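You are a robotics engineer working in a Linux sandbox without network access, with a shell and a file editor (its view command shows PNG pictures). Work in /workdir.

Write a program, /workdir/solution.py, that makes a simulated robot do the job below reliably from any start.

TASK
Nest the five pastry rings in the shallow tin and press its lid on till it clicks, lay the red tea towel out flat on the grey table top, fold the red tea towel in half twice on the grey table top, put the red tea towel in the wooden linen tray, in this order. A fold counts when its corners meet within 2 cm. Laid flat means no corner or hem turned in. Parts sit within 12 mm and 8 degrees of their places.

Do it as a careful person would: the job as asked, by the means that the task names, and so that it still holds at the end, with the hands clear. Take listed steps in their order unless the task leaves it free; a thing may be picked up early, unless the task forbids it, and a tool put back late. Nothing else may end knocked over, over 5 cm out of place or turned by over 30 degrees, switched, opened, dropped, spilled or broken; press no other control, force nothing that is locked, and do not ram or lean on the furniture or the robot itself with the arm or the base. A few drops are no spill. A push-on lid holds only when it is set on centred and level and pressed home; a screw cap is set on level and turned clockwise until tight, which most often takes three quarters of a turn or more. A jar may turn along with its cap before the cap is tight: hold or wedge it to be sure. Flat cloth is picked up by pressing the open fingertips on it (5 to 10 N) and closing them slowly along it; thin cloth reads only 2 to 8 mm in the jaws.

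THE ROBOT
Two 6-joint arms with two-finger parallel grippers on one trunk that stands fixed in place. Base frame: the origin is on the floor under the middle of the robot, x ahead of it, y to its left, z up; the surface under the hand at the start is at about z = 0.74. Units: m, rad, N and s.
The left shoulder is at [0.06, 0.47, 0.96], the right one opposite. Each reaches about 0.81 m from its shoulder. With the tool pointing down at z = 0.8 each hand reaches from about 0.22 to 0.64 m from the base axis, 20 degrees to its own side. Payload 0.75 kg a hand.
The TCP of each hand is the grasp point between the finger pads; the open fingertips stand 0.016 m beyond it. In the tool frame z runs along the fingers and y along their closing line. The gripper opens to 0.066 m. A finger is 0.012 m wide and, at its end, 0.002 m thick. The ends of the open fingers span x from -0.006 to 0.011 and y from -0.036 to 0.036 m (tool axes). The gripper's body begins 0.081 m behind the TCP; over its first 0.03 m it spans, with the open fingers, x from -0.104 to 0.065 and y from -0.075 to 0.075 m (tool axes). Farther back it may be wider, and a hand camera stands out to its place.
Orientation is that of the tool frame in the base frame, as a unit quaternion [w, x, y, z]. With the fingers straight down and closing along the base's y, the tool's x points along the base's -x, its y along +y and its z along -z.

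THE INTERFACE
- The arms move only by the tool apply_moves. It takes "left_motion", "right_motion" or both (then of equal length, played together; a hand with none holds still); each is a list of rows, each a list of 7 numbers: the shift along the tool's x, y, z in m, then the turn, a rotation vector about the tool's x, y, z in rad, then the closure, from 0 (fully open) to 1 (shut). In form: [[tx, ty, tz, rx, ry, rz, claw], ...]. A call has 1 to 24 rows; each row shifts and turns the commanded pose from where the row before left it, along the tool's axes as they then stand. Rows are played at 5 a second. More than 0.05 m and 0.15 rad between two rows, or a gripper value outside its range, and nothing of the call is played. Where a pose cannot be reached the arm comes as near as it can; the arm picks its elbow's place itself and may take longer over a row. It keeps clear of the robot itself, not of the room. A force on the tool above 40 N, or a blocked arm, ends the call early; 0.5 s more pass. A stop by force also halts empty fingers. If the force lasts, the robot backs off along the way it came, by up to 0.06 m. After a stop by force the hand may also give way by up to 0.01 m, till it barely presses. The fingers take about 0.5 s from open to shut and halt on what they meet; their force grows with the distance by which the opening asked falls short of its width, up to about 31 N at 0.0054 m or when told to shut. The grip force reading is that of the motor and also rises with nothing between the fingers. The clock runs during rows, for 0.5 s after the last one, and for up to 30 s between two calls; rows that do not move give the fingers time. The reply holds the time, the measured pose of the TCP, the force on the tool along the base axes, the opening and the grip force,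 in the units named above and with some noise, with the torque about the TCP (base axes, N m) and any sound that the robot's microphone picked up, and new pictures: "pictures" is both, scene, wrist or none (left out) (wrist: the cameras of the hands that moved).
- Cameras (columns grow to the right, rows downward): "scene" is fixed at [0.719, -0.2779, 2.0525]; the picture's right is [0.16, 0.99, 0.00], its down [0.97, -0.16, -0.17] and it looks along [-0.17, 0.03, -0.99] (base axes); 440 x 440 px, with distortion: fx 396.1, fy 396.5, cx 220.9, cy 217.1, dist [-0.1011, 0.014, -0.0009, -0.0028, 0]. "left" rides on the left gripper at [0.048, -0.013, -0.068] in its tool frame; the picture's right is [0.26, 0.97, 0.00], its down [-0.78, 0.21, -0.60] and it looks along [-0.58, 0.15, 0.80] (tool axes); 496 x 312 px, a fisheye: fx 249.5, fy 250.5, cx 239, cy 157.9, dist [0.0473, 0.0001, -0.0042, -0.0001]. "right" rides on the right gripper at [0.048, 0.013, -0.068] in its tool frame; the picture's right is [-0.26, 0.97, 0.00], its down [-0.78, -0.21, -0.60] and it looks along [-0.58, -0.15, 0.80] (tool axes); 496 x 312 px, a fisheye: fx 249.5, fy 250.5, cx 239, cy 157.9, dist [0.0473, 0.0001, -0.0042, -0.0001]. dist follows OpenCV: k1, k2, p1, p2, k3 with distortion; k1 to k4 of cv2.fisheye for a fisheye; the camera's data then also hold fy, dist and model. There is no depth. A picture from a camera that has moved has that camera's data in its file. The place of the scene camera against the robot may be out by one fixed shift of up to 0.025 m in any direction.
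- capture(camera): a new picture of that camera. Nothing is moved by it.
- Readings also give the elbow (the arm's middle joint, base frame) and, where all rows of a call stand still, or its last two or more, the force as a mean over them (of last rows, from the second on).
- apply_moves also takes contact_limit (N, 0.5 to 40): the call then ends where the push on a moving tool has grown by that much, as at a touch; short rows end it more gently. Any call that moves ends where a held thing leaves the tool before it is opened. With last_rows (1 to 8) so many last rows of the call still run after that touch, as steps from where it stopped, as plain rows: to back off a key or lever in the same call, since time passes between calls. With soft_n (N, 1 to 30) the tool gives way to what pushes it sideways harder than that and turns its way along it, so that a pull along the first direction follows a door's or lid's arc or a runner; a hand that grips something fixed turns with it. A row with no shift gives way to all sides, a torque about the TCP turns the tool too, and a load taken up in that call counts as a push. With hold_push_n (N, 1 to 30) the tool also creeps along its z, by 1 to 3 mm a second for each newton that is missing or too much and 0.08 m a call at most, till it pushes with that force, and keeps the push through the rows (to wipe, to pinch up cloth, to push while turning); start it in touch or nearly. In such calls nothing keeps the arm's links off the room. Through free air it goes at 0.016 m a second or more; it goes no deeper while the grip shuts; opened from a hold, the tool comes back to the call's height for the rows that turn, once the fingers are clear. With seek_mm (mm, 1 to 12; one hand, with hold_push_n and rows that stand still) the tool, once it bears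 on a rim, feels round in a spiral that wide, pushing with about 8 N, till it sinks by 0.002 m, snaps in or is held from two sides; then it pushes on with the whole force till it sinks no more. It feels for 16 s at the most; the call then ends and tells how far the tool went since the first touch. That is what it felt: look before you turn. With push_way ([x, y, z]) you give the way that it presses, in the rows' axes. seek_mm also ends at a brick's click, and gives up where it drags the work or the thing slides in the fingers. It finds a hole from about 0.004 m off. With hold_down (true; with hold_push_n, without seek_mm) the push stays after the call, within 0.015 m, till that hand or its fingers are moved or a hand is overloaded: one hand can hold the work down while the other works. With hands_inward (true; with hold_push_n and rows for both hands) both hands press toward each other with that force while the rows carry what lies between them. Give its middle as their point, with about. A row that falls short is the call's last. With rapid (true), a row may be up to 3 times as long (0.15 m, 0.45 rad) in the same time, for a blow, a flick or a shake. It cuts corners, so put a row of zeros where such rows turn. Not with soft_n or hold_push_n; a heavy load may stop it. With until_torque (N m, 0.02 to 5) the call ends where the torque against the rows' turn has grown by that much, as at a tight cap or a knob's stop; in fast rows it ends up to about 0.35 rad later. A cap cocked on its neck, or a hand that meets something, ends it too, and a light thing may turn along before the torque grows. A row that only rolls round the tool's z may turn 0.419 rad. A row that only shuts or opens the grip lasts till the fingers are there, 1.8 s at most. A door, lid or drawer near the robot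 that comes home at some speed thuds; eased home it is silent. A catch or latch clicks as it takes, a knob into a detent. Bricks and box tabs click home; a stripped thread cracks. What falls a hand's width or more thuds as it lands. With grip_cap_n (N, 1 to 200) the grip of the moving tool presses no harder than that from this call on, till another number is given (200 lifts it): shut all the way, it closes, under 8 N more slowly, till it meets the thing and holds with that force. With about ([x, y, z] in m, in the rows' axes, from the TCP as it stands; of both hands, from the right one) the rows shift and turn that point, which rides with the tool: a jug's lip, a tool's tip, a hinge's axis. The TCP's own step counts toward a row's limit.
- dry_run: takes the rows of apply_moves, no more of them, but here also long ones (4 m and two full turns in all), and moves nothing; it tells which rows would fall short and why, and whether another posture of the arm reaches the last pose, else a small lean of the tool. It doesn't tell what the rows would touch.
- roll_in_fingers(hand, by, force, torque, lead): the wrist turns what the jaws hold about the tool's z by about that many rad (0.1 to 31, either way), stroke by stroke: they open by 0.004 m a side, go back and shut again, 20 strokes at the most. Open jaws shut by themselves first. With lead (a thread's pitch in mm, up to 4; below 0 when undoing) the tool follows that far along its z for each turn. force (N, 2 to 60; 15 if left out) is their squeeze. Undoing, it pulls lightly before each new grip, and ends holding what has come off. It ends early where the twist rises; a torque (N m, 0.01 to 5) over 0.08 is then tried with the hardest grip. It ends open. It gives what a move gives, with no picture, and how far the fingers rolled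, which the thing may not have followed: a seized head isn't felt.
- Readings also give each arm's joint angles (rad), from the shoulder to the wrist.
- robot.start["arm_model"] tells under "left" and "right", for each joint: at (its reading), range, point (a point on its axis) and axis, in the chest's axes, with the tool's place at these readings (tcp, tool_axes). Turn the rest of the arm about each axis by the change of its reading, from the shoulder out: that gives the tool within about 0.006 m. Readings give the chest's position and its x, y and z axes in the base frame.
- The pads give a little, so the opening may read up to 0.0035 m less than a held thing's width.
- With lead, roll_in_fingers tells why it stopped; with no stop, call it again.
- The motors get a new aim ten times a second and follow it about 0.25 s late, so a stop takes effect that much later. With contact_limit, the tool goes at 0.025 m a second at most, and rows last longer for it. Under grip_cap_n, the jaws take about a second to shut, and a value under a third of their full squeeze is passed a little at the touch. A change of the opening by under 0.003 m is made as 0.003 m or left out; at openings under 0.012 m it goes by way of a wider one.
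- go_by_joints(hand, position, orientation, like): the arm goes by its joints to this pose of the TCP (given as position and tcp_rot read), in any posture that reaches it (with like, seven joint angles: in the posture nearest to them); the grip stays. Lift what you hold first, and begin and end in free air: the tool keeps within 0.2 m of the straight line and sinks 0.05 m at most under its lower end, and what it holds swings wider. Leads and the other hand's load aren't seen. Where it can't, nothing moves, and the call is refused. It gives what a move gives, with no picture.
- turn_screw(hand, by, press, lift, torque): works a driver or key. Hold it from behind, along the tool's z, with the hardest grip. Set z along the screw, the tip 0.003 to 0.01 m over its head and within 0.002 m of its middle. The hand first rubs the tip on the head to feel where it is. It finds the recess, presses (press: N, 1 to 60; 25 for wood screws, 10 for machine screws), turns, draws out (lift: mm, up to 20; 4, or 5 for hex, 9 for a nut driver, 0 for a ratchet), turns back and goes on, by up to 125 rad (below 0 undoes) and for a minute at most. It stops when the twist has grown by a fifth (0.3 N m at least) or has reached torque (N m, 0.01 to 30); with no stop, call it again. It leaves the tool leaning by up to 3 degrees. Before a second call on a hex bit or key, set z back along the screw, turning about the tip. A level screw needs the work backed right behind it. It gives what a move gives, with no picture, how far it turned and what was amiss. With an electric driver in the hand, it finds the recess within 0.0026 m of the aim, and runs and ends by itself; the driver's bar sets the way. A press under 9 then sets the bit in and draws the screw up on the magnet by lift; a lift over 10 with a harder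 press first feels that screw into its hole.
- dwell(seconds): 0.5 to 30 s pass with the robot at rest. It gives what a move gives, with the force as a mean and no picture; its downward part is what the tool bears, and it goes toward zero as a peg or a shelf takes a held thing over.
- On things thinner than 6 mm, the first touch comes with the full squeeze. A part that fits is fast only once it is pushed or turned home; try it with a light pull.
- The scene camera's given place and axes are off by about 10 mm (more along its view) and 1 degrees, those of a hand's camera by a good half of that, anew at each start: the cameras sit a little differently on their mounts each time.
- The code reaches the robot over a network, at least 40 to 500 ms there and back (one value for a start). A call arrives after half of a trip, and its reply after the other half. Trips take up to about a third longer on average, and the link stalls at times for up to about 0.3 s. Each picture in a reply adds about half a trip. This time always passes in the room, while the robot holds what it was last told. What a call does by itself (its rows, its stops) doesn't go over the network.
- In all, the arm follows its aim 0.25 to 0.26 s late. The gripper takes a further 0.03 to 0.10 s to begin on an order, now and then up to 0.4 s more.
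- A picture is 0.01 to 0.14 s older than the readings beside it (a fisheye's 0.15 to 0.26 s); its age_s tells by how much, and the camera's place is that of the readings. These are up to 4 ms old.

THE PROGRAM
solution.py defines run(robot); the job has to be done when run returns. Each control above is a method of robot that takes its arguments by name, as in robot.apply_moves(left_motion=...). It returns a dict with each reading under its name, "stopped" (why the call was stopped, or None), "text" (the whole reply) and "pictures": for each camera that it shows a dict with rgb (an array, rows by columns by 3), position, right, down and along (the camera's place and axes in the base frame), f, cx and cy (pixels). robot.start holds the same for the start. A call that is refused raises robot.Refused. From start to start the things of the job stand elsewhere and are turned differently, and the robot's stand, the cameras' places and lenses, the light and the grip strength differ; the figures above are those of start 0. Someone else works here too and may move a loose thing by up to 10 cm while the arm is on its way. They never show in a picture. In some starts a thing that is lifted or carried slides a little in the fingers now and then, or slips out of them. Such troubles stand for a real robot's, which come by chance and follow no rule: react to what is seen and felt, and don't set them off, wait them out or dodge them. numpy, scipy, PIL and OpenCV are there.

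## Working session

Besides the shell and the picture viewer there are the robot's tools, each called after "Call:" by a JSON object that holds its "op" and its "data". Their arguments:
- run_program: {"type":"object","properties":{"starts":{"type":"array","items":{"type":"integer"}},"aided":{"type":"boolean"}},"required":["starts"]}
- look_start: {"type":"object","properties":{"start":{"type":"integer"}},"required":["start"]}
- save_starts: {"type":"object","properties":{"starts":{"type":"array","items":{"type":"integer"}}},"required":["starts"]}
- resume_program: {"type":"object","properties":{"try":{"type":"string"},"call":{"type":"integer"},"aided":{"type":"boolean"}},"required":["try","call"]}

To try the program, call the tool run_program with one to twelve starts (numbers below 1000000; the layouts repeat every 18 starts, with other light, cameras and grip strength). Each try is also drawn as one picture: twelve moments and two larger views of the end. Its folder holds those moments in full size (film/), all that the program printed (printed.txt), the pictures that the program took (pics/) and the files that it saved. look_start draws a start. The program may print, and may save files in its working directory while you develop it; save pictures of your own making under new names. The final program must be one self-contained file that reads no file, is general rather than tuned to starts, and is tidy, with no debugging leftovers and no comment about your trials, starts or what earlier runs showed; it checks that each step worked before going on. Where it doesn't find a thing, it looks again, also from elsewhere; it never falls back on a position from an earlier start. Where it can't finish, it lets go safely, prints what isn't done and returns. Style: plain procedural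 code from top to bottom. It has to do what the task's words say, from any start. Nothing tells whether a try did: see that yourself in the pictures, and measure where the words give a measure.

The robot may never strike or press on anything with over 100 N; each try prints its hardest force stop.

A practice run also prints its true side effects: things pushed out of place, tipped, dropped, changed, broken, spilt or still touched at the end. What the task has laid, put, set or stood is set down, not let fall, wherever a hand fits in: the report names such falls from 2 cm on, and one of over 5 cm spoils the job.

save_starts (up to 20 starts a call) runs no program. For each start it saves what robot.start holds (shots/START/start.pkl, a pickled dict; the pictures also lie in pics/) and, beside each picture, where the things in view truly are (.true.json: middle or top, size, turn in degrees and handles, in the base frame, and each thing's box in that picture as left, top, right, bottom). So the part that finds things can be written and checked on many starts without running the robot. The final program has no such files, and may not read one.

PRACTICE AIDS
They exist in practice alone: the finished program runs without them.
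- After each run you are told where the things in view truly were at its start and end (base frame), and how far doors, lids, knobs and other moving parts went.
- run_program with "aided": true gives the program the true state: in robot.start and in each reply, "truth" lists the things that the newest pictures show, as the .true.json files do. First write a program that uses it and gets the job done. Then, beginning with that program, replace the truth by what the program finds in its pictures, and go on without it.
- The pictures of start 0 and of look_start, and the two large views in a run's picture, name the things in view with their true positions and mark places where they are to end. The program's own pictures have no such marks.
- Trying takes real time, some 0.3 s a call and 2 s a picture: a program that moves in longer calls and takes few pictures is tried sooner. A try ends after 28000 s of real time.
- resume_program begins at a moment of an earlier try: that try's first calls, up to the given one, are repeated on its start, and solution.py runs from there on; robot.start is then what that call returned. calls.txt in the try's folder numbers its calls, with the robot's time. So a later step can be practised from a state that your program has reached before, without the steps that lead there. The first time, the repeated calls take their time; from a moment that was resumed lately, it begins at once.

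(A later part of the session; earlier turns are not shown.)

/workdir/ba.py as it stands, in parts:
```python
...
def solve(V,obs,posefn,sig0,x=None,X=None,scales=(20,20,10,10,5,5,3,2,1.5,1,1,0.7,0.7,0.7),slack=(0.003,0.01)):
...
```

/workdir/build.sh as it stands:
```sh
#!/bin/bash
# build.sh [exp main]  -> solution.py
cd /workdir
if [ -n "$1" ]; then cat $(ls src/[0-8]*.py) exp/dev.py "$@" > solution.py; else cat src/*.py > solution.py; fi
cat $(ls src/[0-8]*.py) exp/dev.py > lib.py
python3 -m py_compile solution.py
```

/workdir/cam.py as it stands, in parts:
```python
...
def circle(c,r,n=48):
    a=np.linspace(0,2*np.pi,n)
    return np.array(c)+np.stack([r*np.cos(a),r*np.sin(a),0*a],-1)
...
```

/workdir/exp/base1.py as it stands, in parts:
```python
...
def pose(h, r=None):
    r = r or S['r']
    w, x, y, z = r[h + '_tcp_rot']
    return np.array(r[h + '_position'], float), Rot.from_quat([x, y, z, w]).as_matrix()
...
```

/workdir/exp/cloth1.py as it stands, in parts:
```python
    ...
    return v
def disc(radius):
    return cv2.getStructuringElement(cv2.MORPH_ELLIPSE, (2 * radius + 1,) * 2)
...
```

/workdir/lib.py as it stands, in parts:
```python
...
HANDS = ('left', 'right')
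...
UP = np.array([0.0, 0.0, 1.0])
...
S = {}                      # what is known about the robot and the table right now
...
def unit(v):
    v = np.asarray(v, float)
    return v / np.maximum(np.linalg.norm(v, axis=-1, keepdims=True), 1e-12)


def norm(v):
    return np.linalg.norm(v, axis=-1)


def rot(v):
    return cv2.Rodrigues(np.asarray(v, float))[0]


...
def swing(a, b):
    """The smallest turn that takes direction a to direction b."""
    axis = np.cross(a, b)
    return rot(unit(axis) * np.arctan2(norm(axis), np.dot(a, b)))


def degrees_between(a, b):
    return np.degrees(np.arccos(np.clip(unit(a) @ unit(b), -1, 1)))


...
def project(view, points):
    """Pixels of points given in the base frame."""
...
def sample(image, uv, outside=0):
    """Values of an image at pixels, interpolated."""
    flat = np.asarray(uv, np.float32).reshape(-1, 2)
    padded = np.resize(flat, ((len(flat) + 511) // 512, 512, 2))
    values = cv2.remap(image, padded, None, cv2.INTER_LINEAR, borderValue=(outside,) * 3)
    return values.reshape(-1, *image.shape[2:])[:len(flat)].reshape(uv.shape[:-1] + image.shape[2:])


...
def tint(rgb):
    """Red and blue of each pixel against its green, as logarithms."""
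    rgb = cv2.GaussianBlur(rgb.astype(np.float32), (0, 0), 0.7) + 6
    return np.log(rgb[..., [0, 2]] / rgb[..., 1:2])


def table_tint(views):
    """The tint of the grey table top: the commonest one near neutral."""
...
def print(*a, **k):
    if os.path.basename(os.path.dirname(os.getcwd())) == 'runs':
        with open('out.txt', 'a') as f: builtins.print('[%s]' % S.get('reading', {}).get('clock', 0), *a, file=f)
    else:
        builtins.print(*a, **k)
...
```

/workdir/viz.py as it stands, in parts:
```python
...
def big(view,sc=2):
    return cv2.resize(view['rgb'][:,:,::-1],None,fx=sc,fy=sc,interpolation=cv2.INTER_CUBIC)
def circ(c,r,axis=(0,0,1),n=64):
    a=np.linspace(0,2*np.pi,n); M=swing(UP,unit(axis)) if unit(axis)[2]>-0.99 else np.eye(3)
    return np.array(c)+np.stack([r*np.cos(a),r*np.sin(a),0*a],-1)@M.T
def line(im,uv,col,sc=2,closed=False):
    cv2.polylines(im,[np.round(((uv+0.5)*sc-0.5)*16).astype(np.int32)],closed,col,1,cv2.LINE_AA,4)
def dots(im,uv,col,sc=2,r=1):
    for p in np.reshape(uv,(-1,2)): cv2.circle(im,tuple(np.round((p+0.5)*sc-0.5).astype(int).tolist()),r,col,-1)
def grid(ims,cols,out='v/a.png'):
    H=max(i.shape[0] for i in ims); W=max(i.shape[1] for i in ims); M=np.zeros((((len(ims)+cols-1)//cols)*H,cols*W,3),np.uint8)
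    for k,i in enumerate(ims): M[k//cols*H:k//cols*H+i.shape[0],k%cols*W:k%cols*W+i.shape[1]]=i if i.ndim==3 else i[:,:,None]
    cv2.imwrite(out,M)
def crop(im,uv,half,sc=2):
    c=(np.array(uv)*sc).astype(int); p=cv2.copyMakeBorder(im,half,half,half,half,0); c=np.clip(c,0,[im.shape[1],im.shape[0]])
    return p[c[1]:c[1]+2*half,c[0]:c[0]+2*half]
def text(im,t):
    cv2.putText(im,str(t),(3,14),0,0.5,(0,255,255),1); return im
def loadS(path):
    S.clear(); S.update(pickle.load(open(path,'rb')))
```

View /workdir/v/a.png

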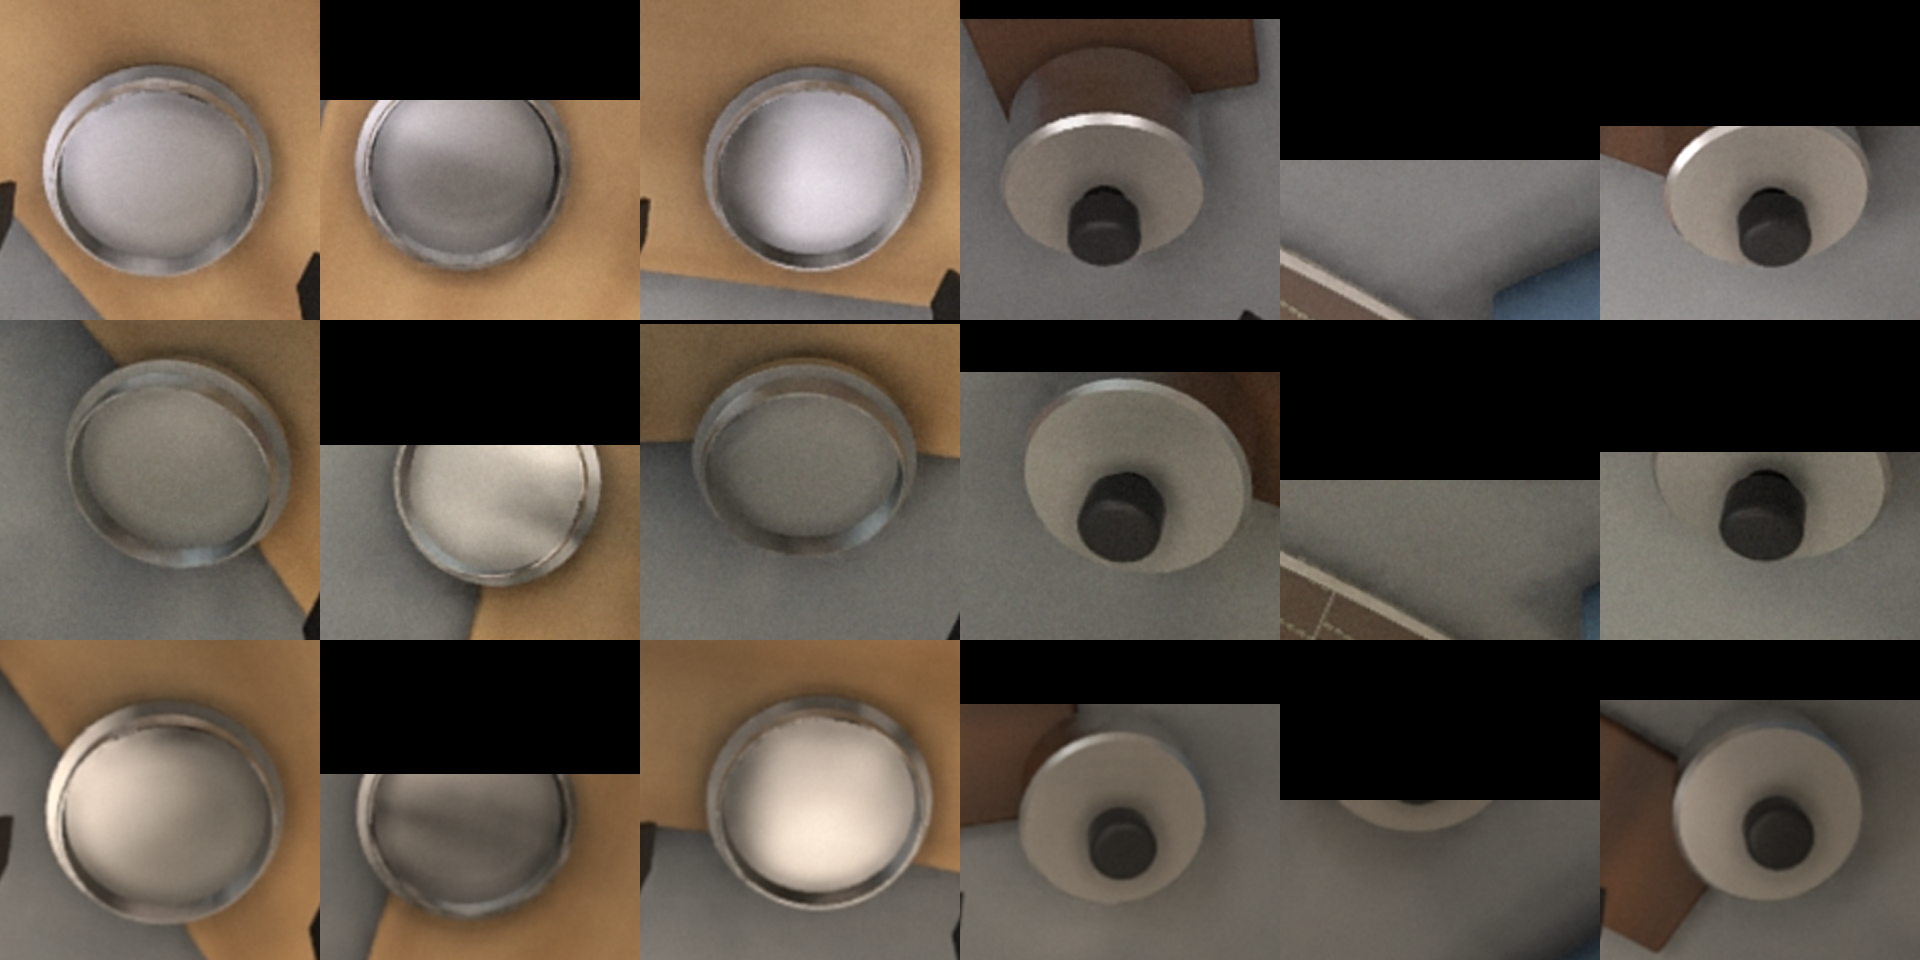

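```bash
cd /workdir && cat > t41.py <<'E'
from viz import *
im=np.full((900,900,3),255,np.uint8)
cols={'red':(0,0,255),'yellow':(0,200,200),'green':(0,160,0),'blue':(255,0,0),'purple':(200,0,160)}
def px(t): return np.c_[450+t[:,0]*220,350-t[:,1]*220].astype(int)
for st in range(36,48):
    loadS(f'runs/063_start{st}/state.pkl')
    own=[v for v in S['views'] if v['hand']=='left']; g=table_tint(own)
    for v in own[::3]:
        t=(tint(v['rgb'])-g)[::9,::9][v['rgb'][::9,::9].max(2)>40]
        for p in px(t): cv2.circle(im,tuple(p.tolist()),0,(170,170,170))
for st in range(36,48):
    loadS(f'runs/063_start{st}/state.pkl')
    own=[v for v in S['views'] if v['hand']=='left']; g=table_tint(own); out=[]
    for v in S['close'][:5]:
        t=S['T'][v['name']+' pastry ring']; c=np.array(t['centre'])
        P=c+t['size'][0]/2*unit((v['place']-c)*[1,1,0])+np.random.randn(60,3)*0.002
        tt=sample(tint(v['rgb'])-g,project(v,P)); out.append(np.median(tt,0).round(2))
        for p in px(tt): cv2.circle(im,tuple(p.tolist()),1,cols[v['name']],-1)
    print(st,g.round(2),*out)
cv2.line(im,(450,0),(450,900),0); cv2.line(im,(0,350),(900,350),0)
cv2.imwrite('v/a.png',im)
E
python3 t41.py
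```

```text
36 [ 0.02 -0.02] [ 0.26 -0.29] [ 0.22 -0.38] [ 0.19 -0.48] [ 0.22 -0.08] [ 0.22 -0.17]
37 [ 0.03 -0.01] [ 0.28 -0.33] [ 0.26 -0.38] [ 0.09 -0.19] [ 0.1  -0.11] [ 0.23 -0.29]
38 [ 0.06 -0.1 ] [ 0.23 -0.27] [ 0.23 -0.34] [-0.02 -0.03] [ 0.18 -0.23] [ 0.21 -0.24]
39 [ 0.11 -0.13] [ 0.09 -0.03] [ 0.25 -0.52] [-0.01 -0.08] [ 0.18 -0.15] [ 0.2  -0.14]
40 [ 0.08 -0.08] [ 0.58 -0.31] [ 0.22 -0.76] [-0.26 -0.37] [-0.44  0.48] [0.35 0.15]
41 [ 0.06 -0.08] [ 0.24 -0.28] [ 0.23 -0.33] [-0.01 -0.01] [-0.03  0.04] [0.01 0.02]
42 [ 0.07 -0.11] [ 0.24 -0.27] [-0.01 -0.  ] [ 0.17 -0.32] [ 0.19 -0.24] [0.37 0.28]
43 [ 0.03 -0.1 ] [ 0.6  -0.31] [ 0.2  -0.73] [-0.27 -0.34] [0.06 0.14] [0.32 0.19]
44 [ 0.09 -0.14] [ 0.22 -0.25] [ 0.21 -0.32] [-0.02  0.01] [ 0.15 -0.2 ] [ 0.22 -0.27]
45 [ 0.03 -0.08] [ 0.59 -0.25] [ 0.22 -0.69] [-0.07 -0.49] [0.01 0.17] [0.3  0.19]
46 [ 0.05 -0.09] [ 0.25 -0.32] [ 0.2  -0.68] [-0.27 -0.35] [0.09 0.05] [0.3  0.05]
47 [ 0.05 -0.07] [ 0.27 -0.32] [ 0.01 -0.02] [ 0.22 -0.34] [ 0.21 -0.28] [ 0.24 -0.3 ]
```

View /workdir/v/a.png

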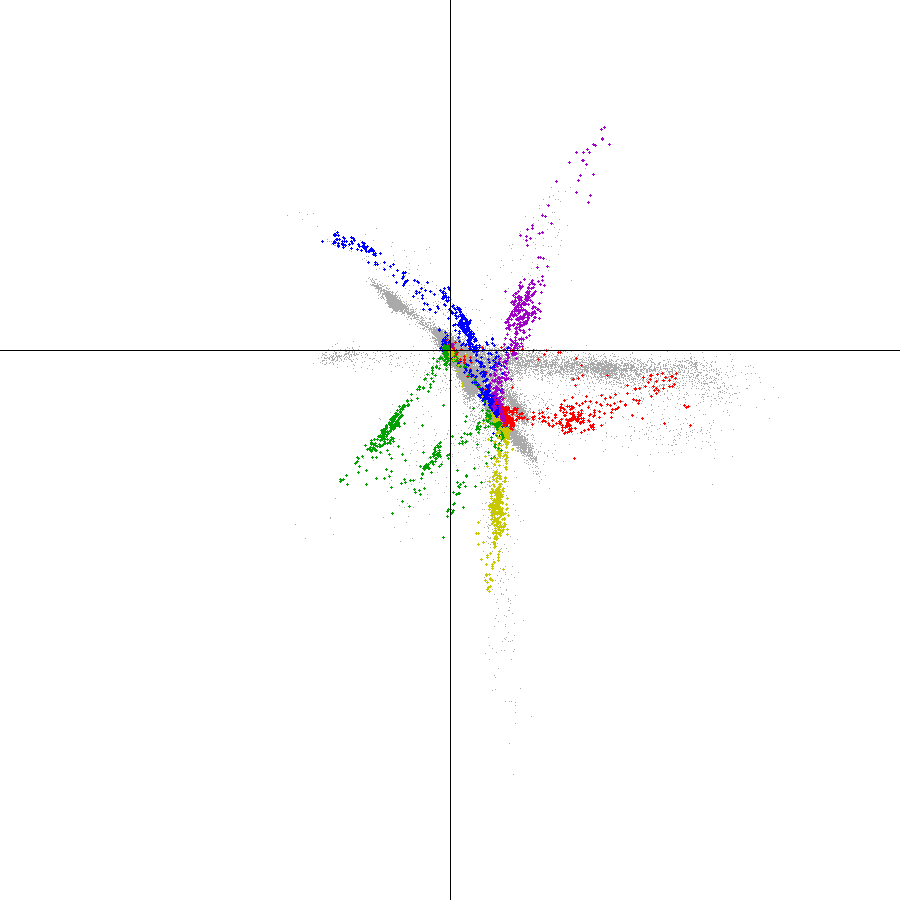

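```bash
cd /workdir && cat > t40.py <<'E'
from viz import *
ims=[]
for st in (36,37,38,41,44,47):
    loadS(f'runs/063_start{st}/state.pkl')
    for v in S['close'][:5]:
        t=S['T'][v['name']+' pastry ring']; c=np.array(t['centre'])
        im=big(v,1.5)
        for dz in (-0.015,0.015): line(im,project(v,circ(c+dz*UP,t['size'][0]/2)),(255,255,255),1.5)
        ims.append(text(crop(im,project(v,c),130,1.5).copy(),st))
    print(st,S['errors']['left'].round(3))
grid(ims,5)
E
python3 t40.py
```

```text
36 [ 0.008  0.007 -0.004 -0.015 -0.026  0.029 -0.002  0.007  0.007  0.007  0.006 -0.004 -0.     0.     0.001 -0.    -0.    -0.    -0.    -0.     0.    -0.    -0.    -0.   ]
37 [-0.001  0.001 -0.001  0.032 -0.035 -0.067  0.009 -0.003 -0.007  0.001  0.003  0.007  0.    -0.001  0.     0.002 -0.001  0.     0.001  0.001  0.001 -0.     0.002  0.   ]
38 [-0.027 -0.004  0.005  0.067 -0.025  0.028 -0.003 -0.001  0.001 -0.006  0.002 -0.003  0.     0.003 -0.001 -0.002 -0.001  0.     0.001  0.001  0.     0.002  0.    -0.   ]
41 [ 0.005  0.001  0.007  0.007 -0.049  0.003  0.002 -0.005 -0.005 -0.004 -0.003  0.     0.     0.001  0.001 -0.    -0.002 -0.     0.001  0.     0.     0.     0.001 -0.   ]
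44 [ 0.007  0.003 -0.007 -0.003 -0.038  0.013 -0.002  0.004  0.002 -0.004 -0.003 -0.002 -0.     0.001 -0.001 -0.001 -0.    -0.     0.001  0.     0.    -0.001  0.001  0.   ]
47 [-0.007 -0.002 -0.     0.032 -0.044 -0.007  0.003  0.009 -0.004 -0.013  0.004 -0.     0.     0.001 -0.001 -0.     0.003  0.     0.002 -0.    -0.001 -0.001  0.001  0.   ]
```

View /workdir/v/a.png

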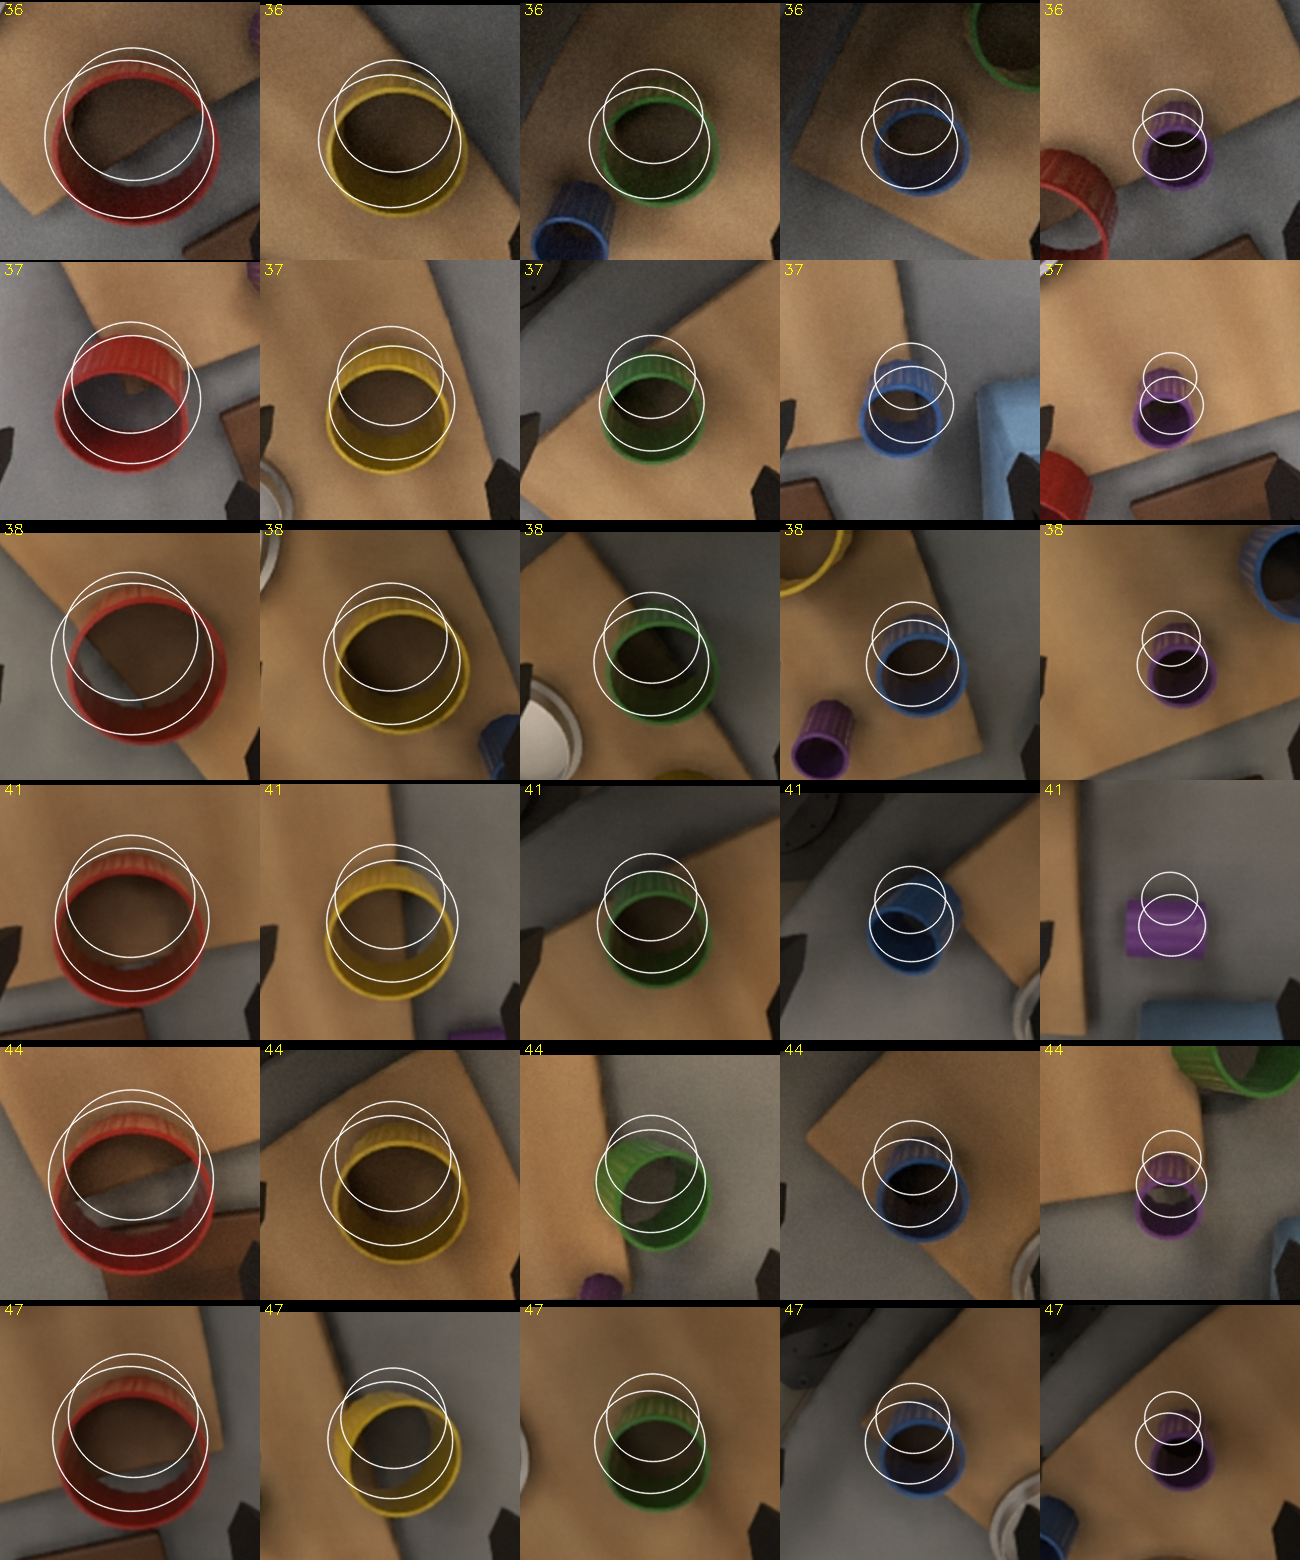

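```bash
cd /workdir && cat > src/50_round.py <<'E'


# ---------------------------------------------------------------- seeing the rings, the tin and the lid

RINGS = {'red': 0.028, 'yellow': 0.024, 'green': 0.020, 'blue': 0.016, 'purple': 0.012}     # outer radii
RING_HEIGHT = 0.030
WALL = 0.0018
TUBES = {name: [(r - WALL, r, 0.0, RING_HEIGHT)] for name, r in RINGS.items()}     # radii and heights of the parts
TUBES['tin'] = [(0.0, 0.035, 0.0, 0.003), (0.0307, 0.0315, 0.003, 0.014)]
TUBES['lid'] = [(0.0, 0.034, 0.0, 0.035), (0.0, 0.0055, 0.035, 0.042), (0.0, 0.0095, 0.042, 0.054)]
EDGES = {name: [(r, z) for r in tube[:2] for z in tube[2:]] for name, (tube,) in list(TUBES.items())[:5]}
EDGES['tin'] = [(0.035, 0.003), (0.031, 0.014), (0.0307, 0.003)]
EDGES['lid'] = [(0.034, 0.0), (0.034, 0.035), (0.0095, 0.042), (0.0095, 0.054)]
TINTS = {   # against the table's tint; the plain ones are table, wood, tub and other cloth
    'red': [(0.62, -0.25), (1.0, -0.15)], 'yellow': [(0.2, -0.7), (0.25, -1.3)], 'green': [(-0.2, -0.38), (-0.5, -0.7)],
    'blue': [(-0.12, 0.36), (-0.45, 0.52)], 'purple': [(0.33, 0.22), (0.6, 0.8)],
    'plain': [(0.0, 0.0), (0.12, -0.16), (0.24, -0.31), (0.35, -0.45), (-0.13, 0.11), (-0.27, 0.22), (-0.45, -0.02)]}


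def prepare(view):
    """Add to a placed picture its colours, the pixels free of the fingers and each pixel's likeness to each ring."""
    t = tint(view['rgb']) - S['grey'][view['hand']]
    away = {name: np.min([norm(t - np.float32(m)) for m in marks], axis=0) for name, marks in TINTS.items()}
    for name in RINGS:
        rival = np.min([d for other, d in away.items() if other != name], axis=0)
        view[name] = np.clip(0.5 + (rival - away[name]) / 0.3, 0, 1)
    view['shade'] = np.log(cv2.GaussianBlur(view['rgb'].astype(np.float32), (0, 0), 0.8) + 25)
    view['free'] = 1 - cv2.dilate(finger_mask(view), disc(3)).astype(np.float32)
    return view


def finger_mask(view):
    return S['fingers'][view['hand']]


def disc(radius):
    return cv2.getStructuringElement(cv2.MORPH_ELLIPSE, (2 * radius + 1,) * 2)


def crosses(name, pose, eye, points, margin=0.0, until=1.0):
    """Whether the rays from the eye to the points (or so many times as far) pass through a round thing."""
    M = swing(UP, pose[1])
    o, d = (eye - pose[0]) @ M, (points - eye) @ M
    nearest = -(d[:, :2] @ o[:2]) / np.maximum(norm(d[:, :2]) ** 2, 1e-12)
    hit = np.zeros(len(points), bool)
    for inner, outer, low, high in TUBES[name]:
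        t = (np.array([[low - margin], [high + margin]]) - o[2]) / (d[:, 2] + 1e-12)
        t0, t1 = np.maximum(t.min(0), 0), np.minimum(t.max(0), until)
        r0, r1, least = (norm(o[:2] + k[:, None] * d[:, :2]) for k in (t0, t1, np.clip(nearest, t0, t1)))
        hit |= (t0 < t1) & (least < outer + margin) & (np.maximum(r0, r1) > inner - margin)
    return hit


def outline(name, pose, eye, others):
    """The visible edges of a round thing: points, normals across the line of sight, and the side the thing is on."""
    foot, axis = pose
    M = swing(UP, axis)
    points, tangents = [], []
    for r, z in EDGES[name]:
        a = np.linspace(0, 2 * np.pi, int(20 + 1200 * r), endpoint=False)
        points.append(np.c_[r * np.cos(a), r * np.sin(a), z + 0 * a])
        tangents.append(np.c_[-np.sin(a), np.cos(a), 0 * a])
    o = (eye - foot) @ M
    for _, r, low, high in TUBES[name]:
        if high - low > 0.011 and norm(o[:2]) > 1.2 * r:
            z = np.arange(low + 0.002, high - 0.001, 0.003)
            for a in np.arctan2(o[1], o[0]) + np.array([-1, 1]) * np.arccos(r / norm(o[:2])):
                points.append(np.c_[r * np.cos(a) + 0 * z, r * np.sin(a) + 0 * z, z])
                tangents.append(np.tile(UP, (len(z), 1)))
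    points = foot + np.concatenate(points) @ M.T
    normals = unit(np.cross(points - eye, np.concatenate(tangents) @ M.T))
    side = crosses(name, pose, eye, points + 0.0005 * normals, until=9) * 1 \
        - crosses(name, pose, eye, points - 0.0005 * normals, until=9)
    seen = ~crosses(name, pose, eye, points, margin=-0.0003) & ((side != 0) | (name not in RINGS))
    for other, place in others.items():
        seen &= ~crosses(other, place, eye, points, margin=0.0004)
    return points[seen], normals[seen], side[seen]


def edge_profiles(name, view, points, normals, side, reach):
    """How much each offset along the normals (half pixels, up to reach) looks like an edge of this thing."""
    offsets = np.arange(-reach - 1.5, reach + 1.75, 0.5)
    pixel = norm(points - view['place']) / view['f']
    uv = project(view, points[:, None] + (pixel[:, None] * normals)[:, None] * offsets[:, None])
    shade, free = sample(view['shade'], uv), sample(view['free'], uv)
    strength = norm(shade[:, 4:-2] - shade[:, 2:-4])
    strength = strength / (strength + 0.08)
    if name in RINGS:
        like = sample(view[name], uv)
        strength *= np.clip(side[:, None] * (like[:, 6:] - like[:, :-6]) * 2, 0, 1)
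    return strength * (np.minimum(free[:, 6:], free[:, :-6]) > 0.99), offsets[3:-3], pixel, free[:, len(offsets) // 2] > 0.99


def fit_round(name, pose, views, reaches=(8, 5, 3, 2, 1.5), others=None, trust=None):
    """Lay the outline of a round thing on its edges in the pictures. Returns its foot and axis, and a score to 1.

    trust is the information matrix (shift, turn about the middle) with which the given pose is known."""
    half = TUBES[name][-1][3] / 2
    middle, axis = pose[0] + half * pose[1], pose[1]
    trust = np.diag([0.02] * 3 + [0.5] * 3) ** 2 if trust is None else trust
    prior = np.linalg.inv(trust)
    moved, score = np.zeros(6), 0.0
    for reach in reaches:
        slopes, misses, weights, scores = [], [], [], []
        for view in views:
            points, normals, side = outline(name, (middle - half * axis, axis), view['place'], others or {})
            if len(points) < 5:
                continue
            strength, offsets, pixel, free = edge_profiles(name, view, points, normals, side, reach)
            liking = strength ** 2 * np.exp(-(offsets / reach) ** 2)
            peak = liking * (np.abs(offsets - offsets[liking.argmax(1)][:, None]) < 1.1) * liking
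            slopes.append(np.c_[normals, np.cross(points - middle, normals)] / pixel[:, None])
            misses.append(peak @ offsets / (peak.sum(1) + 1e-12))
            weights.append(liking.max(1))
            scores.append(strength[free, len(offsets) // 2])
        if not slopes:
            break
        J, miss, weight = np.concatenate(slopes), np.concatenate(misses), np.concatenate(weights)
        step = np.zeros(6)
        for _ in range(4):
            w = 0.3 * weight / (1 + ((miss - J @ step) / (0.25 * reach + 0.2)) ** 2) / (0.1 * reach ** 2 + 0.2)
            step = np.linalg.solve(J.T @ (w[:, None] * J) + prior, J.T @ (w * miss) - prior @ moved)
        moved += step
        middle, axis = middle + step[:3], rot(step[3:]) @ axis
        score = np.concatenate(scores).sum() / max(len(np.concatenate(scores)), 30)
    return (middle - half * axis, axis), score
E
sed -i 's/^def disc(radius):/def _disc(radius):/' exp/cloth1.py
./build.sh exp/e40.py
cat > rv.py <<'E'
from viz import *
def load(st):
    loadS(glob.glob(f'runs/06[34]_start{st}/state.pkl')[0])
    S['grey']={h:table_tint([v for v in S['views'] if v['hand']==h]) for h in HANDS}
    for v in S['views']+S['close']: prepare(v)
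import glob
def tname(n): return {'tin':'shallow tin','lid':'deep tin lid'}.get(n,n+' pastry ring')
def draw(v,name,pose,sc=2,half=130,others={},im=None):
    im=big(v,sc) if im is None else im
    p,n,s=outline(name,pose,v['place'],others)
    dots(im,project(v,p),(255,255,255),sc,0)
    return crop(im,project(v,pose[0]+0.015*pose[1]),half,sc).copy() if half else im
def inview(v,p,m=20):
    uv=project(v,p); return m<uv[0]<496-m and m<uv[1]<312-m
E
cat > t42.py <<'E'
from rv import *
ims=[]
for st in (36,38,43,46):
    load(st)
    for name in ('red','yellow','green','blue','purple','tin','lid'):
        t=S['T'][tname(name)]; c=np.array(t['centre']); foot=c-UP*TUBES[name][-1][3]/2
        vs=[v for v in S['views'] if v['hand']=='left' and inview(v,c)]
        t0=time.time(); pose,sc=fit_round(name,(foot,UP),vs,(8,8,5,5,3,2,1.5)); t1=time.time()
        cl=[v for v in S['close'] if v['name'] in(name,t['name']) and inview(v,c)]
        p2,s2=fit_round(name,pose,cl,(8,5,5,3,2,1.5))
        print(st,name,len(vs),'tilt',t['tilt'],'| survey',((pose[0]-foot)*1000).round(1),round(degrees_between(pose[1],UP),1),round(sc,2),'| close',((p2[0]-pose[0])*1000).round(1),round(degrees_between(p2[1],UP),1),round(s2,2),round(t1-t0,2))
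        ims.append(draw(cl[0],name,p2,2,130))
grid(ims,7)
E
python3 t42.py
```

```text
36 red 9 tilt 0 | survey [ 5.3 -0.8 -0.3] 1.6 0.66 | close [-0.1  0.7  0.1] 1.4 0.57 0.08
36 yellow 4 tilt 0 | survey [ 4.7 -0.3  0.6] 2.7 0.56 | close [0.1 0.1 0.7] 0.2 0.57 0.04
36 green 4 tilt 0 | survey [ 0.9 -4.4  1.6] 9.9 0.52 | close [ 3.3 -2.4 -1.8] 12.3 0.37 0.04
36 blue 2 tilt 0 | survey [ -9.8  -4.7 -18.8] 5.6 0.45 | close [-5.7  3.5  2.9] 17.7 0.05 0.02
36 purple 9 tilt 0 | survey [ 6.  -0.1 -0.7] 2.8 0.6 | close [-0.1  0.1 -0.2] 0.2 0.58 0.07
36 tin 7 tilt 0 | survey [ 4.8 -1.  -1.3] 1.8 0.63 | close [-0.6  0.6  2.2] 3.7 0.63 0.07
36 lid 11 tilt 8 | survey [ 3.5  1.4 -2.4] 6.6 0.55 | close [-2.8  0.8 -1.1] 9.6 0.49 0.14
38 red 9 tilt 0 | survey [ 6.7  0.5 -0. ] 1.8 0.66 | close [ 0.7 -0.1 -0.3] 2.1 0.57 0.11
38 yellow 6 tilt 0 | survey [ 5.7  1.7 -0.2] 1.1 0.53 | close [-0.3 -0.2  1.9] 0.6 0.56 0.05
38 green 3 tilt 0 | survey [ 4.8  2.4 -1.6] 3.1 0.62 | close [ 1.3 -1.6  1.6] 0.3 0.54 0.03
38 blue 8 tilt 0 | survey [ 6.8  2.2 -1.5] 2.8 0.54 | close [ 0.4 -0.7  0.1] 1.7 0.52 0.07
38 purple 9 tilt 0 | survey [ 6.   0.7 -1.2] 1.9 0.61 | close [ 0.7 -0.1 -0.7] 0.9 0.6 0.1
38 tin 4 tilt 0 | survey [6.  0.5 5.5] 2.8 0.58 | close [ 0.1 -0.2  0.2] 2.8 0.57 0.06
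38 lid 11 tilt 11 | survey [ 8.1  4.9 -1.9] 9.4 0.6 | close [-5.2  0.3  2.8] 9.1 0.51 0.15
43 red 10 tilt 0 | survey [0.8 5.7 4.2] 0.6 0.69 | close [-0.1  0.  -0.1] 0.9 0.58 0.12
43 yellow 5 tilt 0 | survey [-1.8  3.9  3.7] 2.1 0.51 | close [ 1.1 -1.   1.1] 0.3 0.6 0.07
43 green 3 tilt 0 | survey [-3.2  3.   1.8] 2.7 0.59 | close [ 2.8 -0.7  0.4] 1.0 0.5 0.03
43 blue 5 tilt 0 | survey [-5.6  4.6  0.9] 11.6 0.36 | close [ 7.3 -4.5 -2.5] 3.2 0.44 0.04
43 purple 8 tilt 0 | survey [-0.5  6.2  2.6] 2.9 0.65 | close [ 0.2 -0.6  1. ] 0.9 0.59 0.09
43 tin 9 tilt 0 | survey [2.2 3.3 0.7] 0.5 0.56 | close [-0.  -0.1  0.5] 1.4 0.57 0.1
43 lid 11 tilt 0 | survey [-1.6  8.9  2.3] 1.8 0.64 | close [ 1.5 -1.6 -0. ] 2.0 0.54 0.17
46 red 10 tilt 0 | survey [ 1.4 -1.6  0.5] 0.4 0.67 | close [-2.2 -0.   0.4] 6.3 0.08 0.15
46 yellow 6 tilt 0 | survey [ 0.7  0.7 -0.6] 5.7 0.56 | close [ 0.8 -2.1  3.1] 0.1 0.55 0.08
46 green 3 tilt 0 | survey [-1.1  3.2 -8.5] 3.4 0.58 | close [ 2.2 -4.8  8.9] 0.8 0.47 0.03
46 blue 5 tilt 0 | survey [-6.9  1.2 -1.3] 15.0 0.37 | close [ 7.5 -3.2 -1. ] 3.0 0.4 0.07
46 purple 4 tilt 0 | survey [ 0.  -0.8  2.4] 0.4 0.53 | close [ 2.  -1.3 -3.6] 1.6 0.46 0.03
46 tin 5 tilt 17 | survey [ 1.7  1.8 -0.2] 3.9 0.47 | close [-0.1  0.9 -0.1] 1.9 0.45 0.05
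46 lid 10 tilt 11 | survey [ 0.4  3.2 -0.4] 8.7 0.56 | close [-0.1  0.2 -4.8] 10.5 0.52 0.12
```

View /workdir/v/a.png

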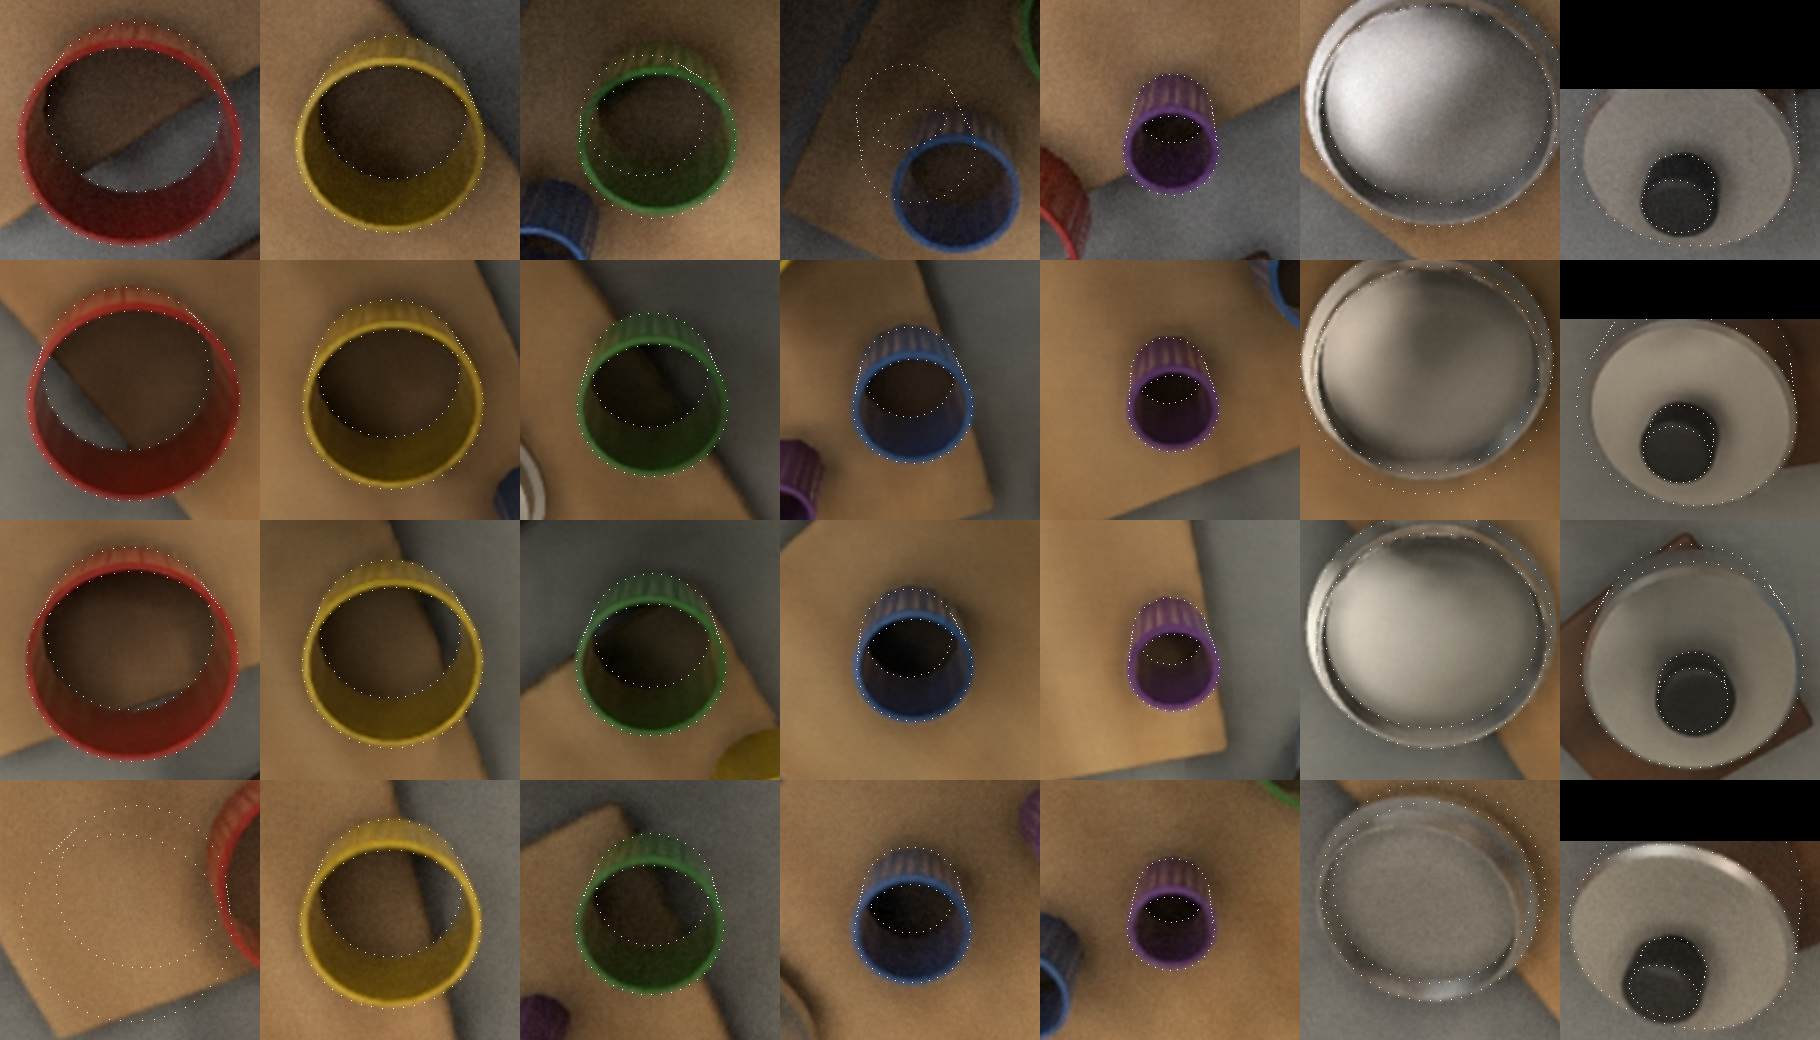

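```bash
cd /workdir && cat > t43.py <<'E'
from rv import *
from scipy.optimize import minimize
def rz(views,foot,rs,zs):
    a=np.linspace(0,2*np.pi,48,endpoint=False); tot=np.zeros((len(zs),len(rs))); cnt=tot+1e-6
    R,Z,A=np.meshgrid(rs,zs,a)
    P=foot+np.stack([R*np.cos(A),R*np.sin(A),Z],-1); T=np.stack([-np.sin(A),np.cos(A),0*A],-1)
    for v in views:
        n=unit(np.cross(P-v['place'],T))*(norm(P-v['place'])/v['f'])[...,None]*0.5
        u1,u2=project(v,P+n),project(v,P-n)
        e=norm(sample(v['shade'],u1)-sample(v['shade'],u2)); f=sample(v['free'],u1)>0.99
        w=0.15/norm(foot-v['place'])
        tot+=w*(e/(e+0.08)*f).sum(-1); cnt=cnt+w*f.sum(-1)
    return tot/cnt
ims=[]
for st in (7,2,12):
    loadS(f'runs/007_start{st}/state.pkl')
    S['grey']={h:table_tint([v for v in S['views'] if v['hand']==h]) for h in HANDS}
    C=[v if isinstance(v,dict) else v[-1] for v in S['close']]
    for v in S['views']+C: prepare(v)
    for name,cl,H in (('tin',C[0:3],0.022),('lid',C[9:12],0.062)):
        t=S['T'][tname(name)]; c=np.array(t['centre']); foot=c-UP*TUBES[name][-1][3]/2
        if t['tilt']>0: continue
        rc=np.array(S['T']['red pastry ring']['centre'])-0.015*UP
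        vs=[v for v in S['views'] if v['hand']=='left']
        off=fit_round('red',(rc,UP),vs+C[3:6])[0][0]-rc
        vs=[v for v in vs if inview(v,c) and norm(v['place']-c)<0.33]+cl
        foot=foot+off
        rs,zs=np.arange(0.004,0.04,0.001),np.arange(-0.004,H,0.002)
        x=minimize(lambda x:-(rz(cl,foot+[x[0]/1000,x[1]/1000,0],rs,zs)**3).sum(),[0,0],method='Nelder-Mead',options=dict(initial_simplex=[[0,0],[2,0],[0,2]],xatol=0.1,fatol=1)).x
        foot=foot+[x[0]/1000,x[1]/1000,0]; print(st,name,off,x,len(vs))
        rs,zs=np.arange(0.002,0.04,0.0002),np.arange(-0.006,H,0.0002)
        M=rz(vs,foot,rs,zs)
        pk=np.argwhere((M==ndimage.maximum_filter(M,7))&(M>0.75*M.max()))
        print([(round(rs[j]*1000,1).item(),round(zs[i]*1000,1).item(),round(M[i,j],2).item()) for i,j in pk])
        im=cv2.resize((255*(M/M.max())**2).astype(np.uint8)[::-1],None,fx=2,fy=2); ims.append(im)
        if st==7: ims+= [crop(big(cl[2],3),project(cl[2],c),220,3)]
grid(ims,4)
E
python3 t43.py
```

```text
7 tin [0.0007 0.0072 0.0036] [ 0.6808 -1.929 ] 6
[(33.8, -5.8, 0.45), (31.4, -5.4, 0.44), (36.8, -5.4, 0.46), (33.0, -4.2, 0.45), (31.0, -0.2, 0.47), (30.0, 2.2, 0.48), (35.4, 4.0, 0.55), (29.2, 5.0, 0.44), (31.6, 6.6, 0.43), (32.2, 8.8, 0.42), (29.8, 12.8, 0.53), (26.8, 21.0, 0.42)]
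7 lid [0.0007 0.0072 0.0036] [2.5915 0.8907] 3
[(35.2, 27.0, 0.53), (33.2, 30.2, 0.6), (12.4, 39.2, 0.57), (12.2, 42.2, 0.56), (11.4, 47.4, 0.56), (11.6, 52.8, 0.5)]
2 tin [ 0.0063 -0.0002  0.0014] [-0.8569  0.4849] 5
[(35.0, 3.2, 0.57), (30.0, 4.4, 0.51), (29.0, 6.2, 0.53), (34.8, 7.0, 0.66), (29.8, 14.6, 0.59)]
12 tin [-0.0024  0.002   0.0007] [ 1.8711 -0.1953] 7
[(33.0, -4.8, 0.34), (31.6, -2.2, 0.35), (35.8, -2.2, 0.39), (31.4, -1.4, 0.35), (35.4, -1.0, 0.39), (30.6, -0.8, 0.35), (36.0, -0.0, 0.39), (35.8, 1.6, 0.39), (32.6, 4.6, 0.35), (33.2, 6.4, 0.35), (30.6, 8.6, 0.37), (35.0, 9.8, 0.3), (33.2, 12.8, 0.3), (28.8, 14.4, 0.31), (33.2, 14.4, 0.3), (26.8, 16.4, 0.29)]
12 lid [-0.0024  0.002   0.0007] [2.8372 2.3689] 3
[(34.2, 27.6, 0.45), (32.8, 29.0, 0.48), (32.0, 30.6, 0.48), (12.2, 39.8, 0.48), (10.6, 49.0, 0.59), (9.6, 50.2, 0.55)]
```

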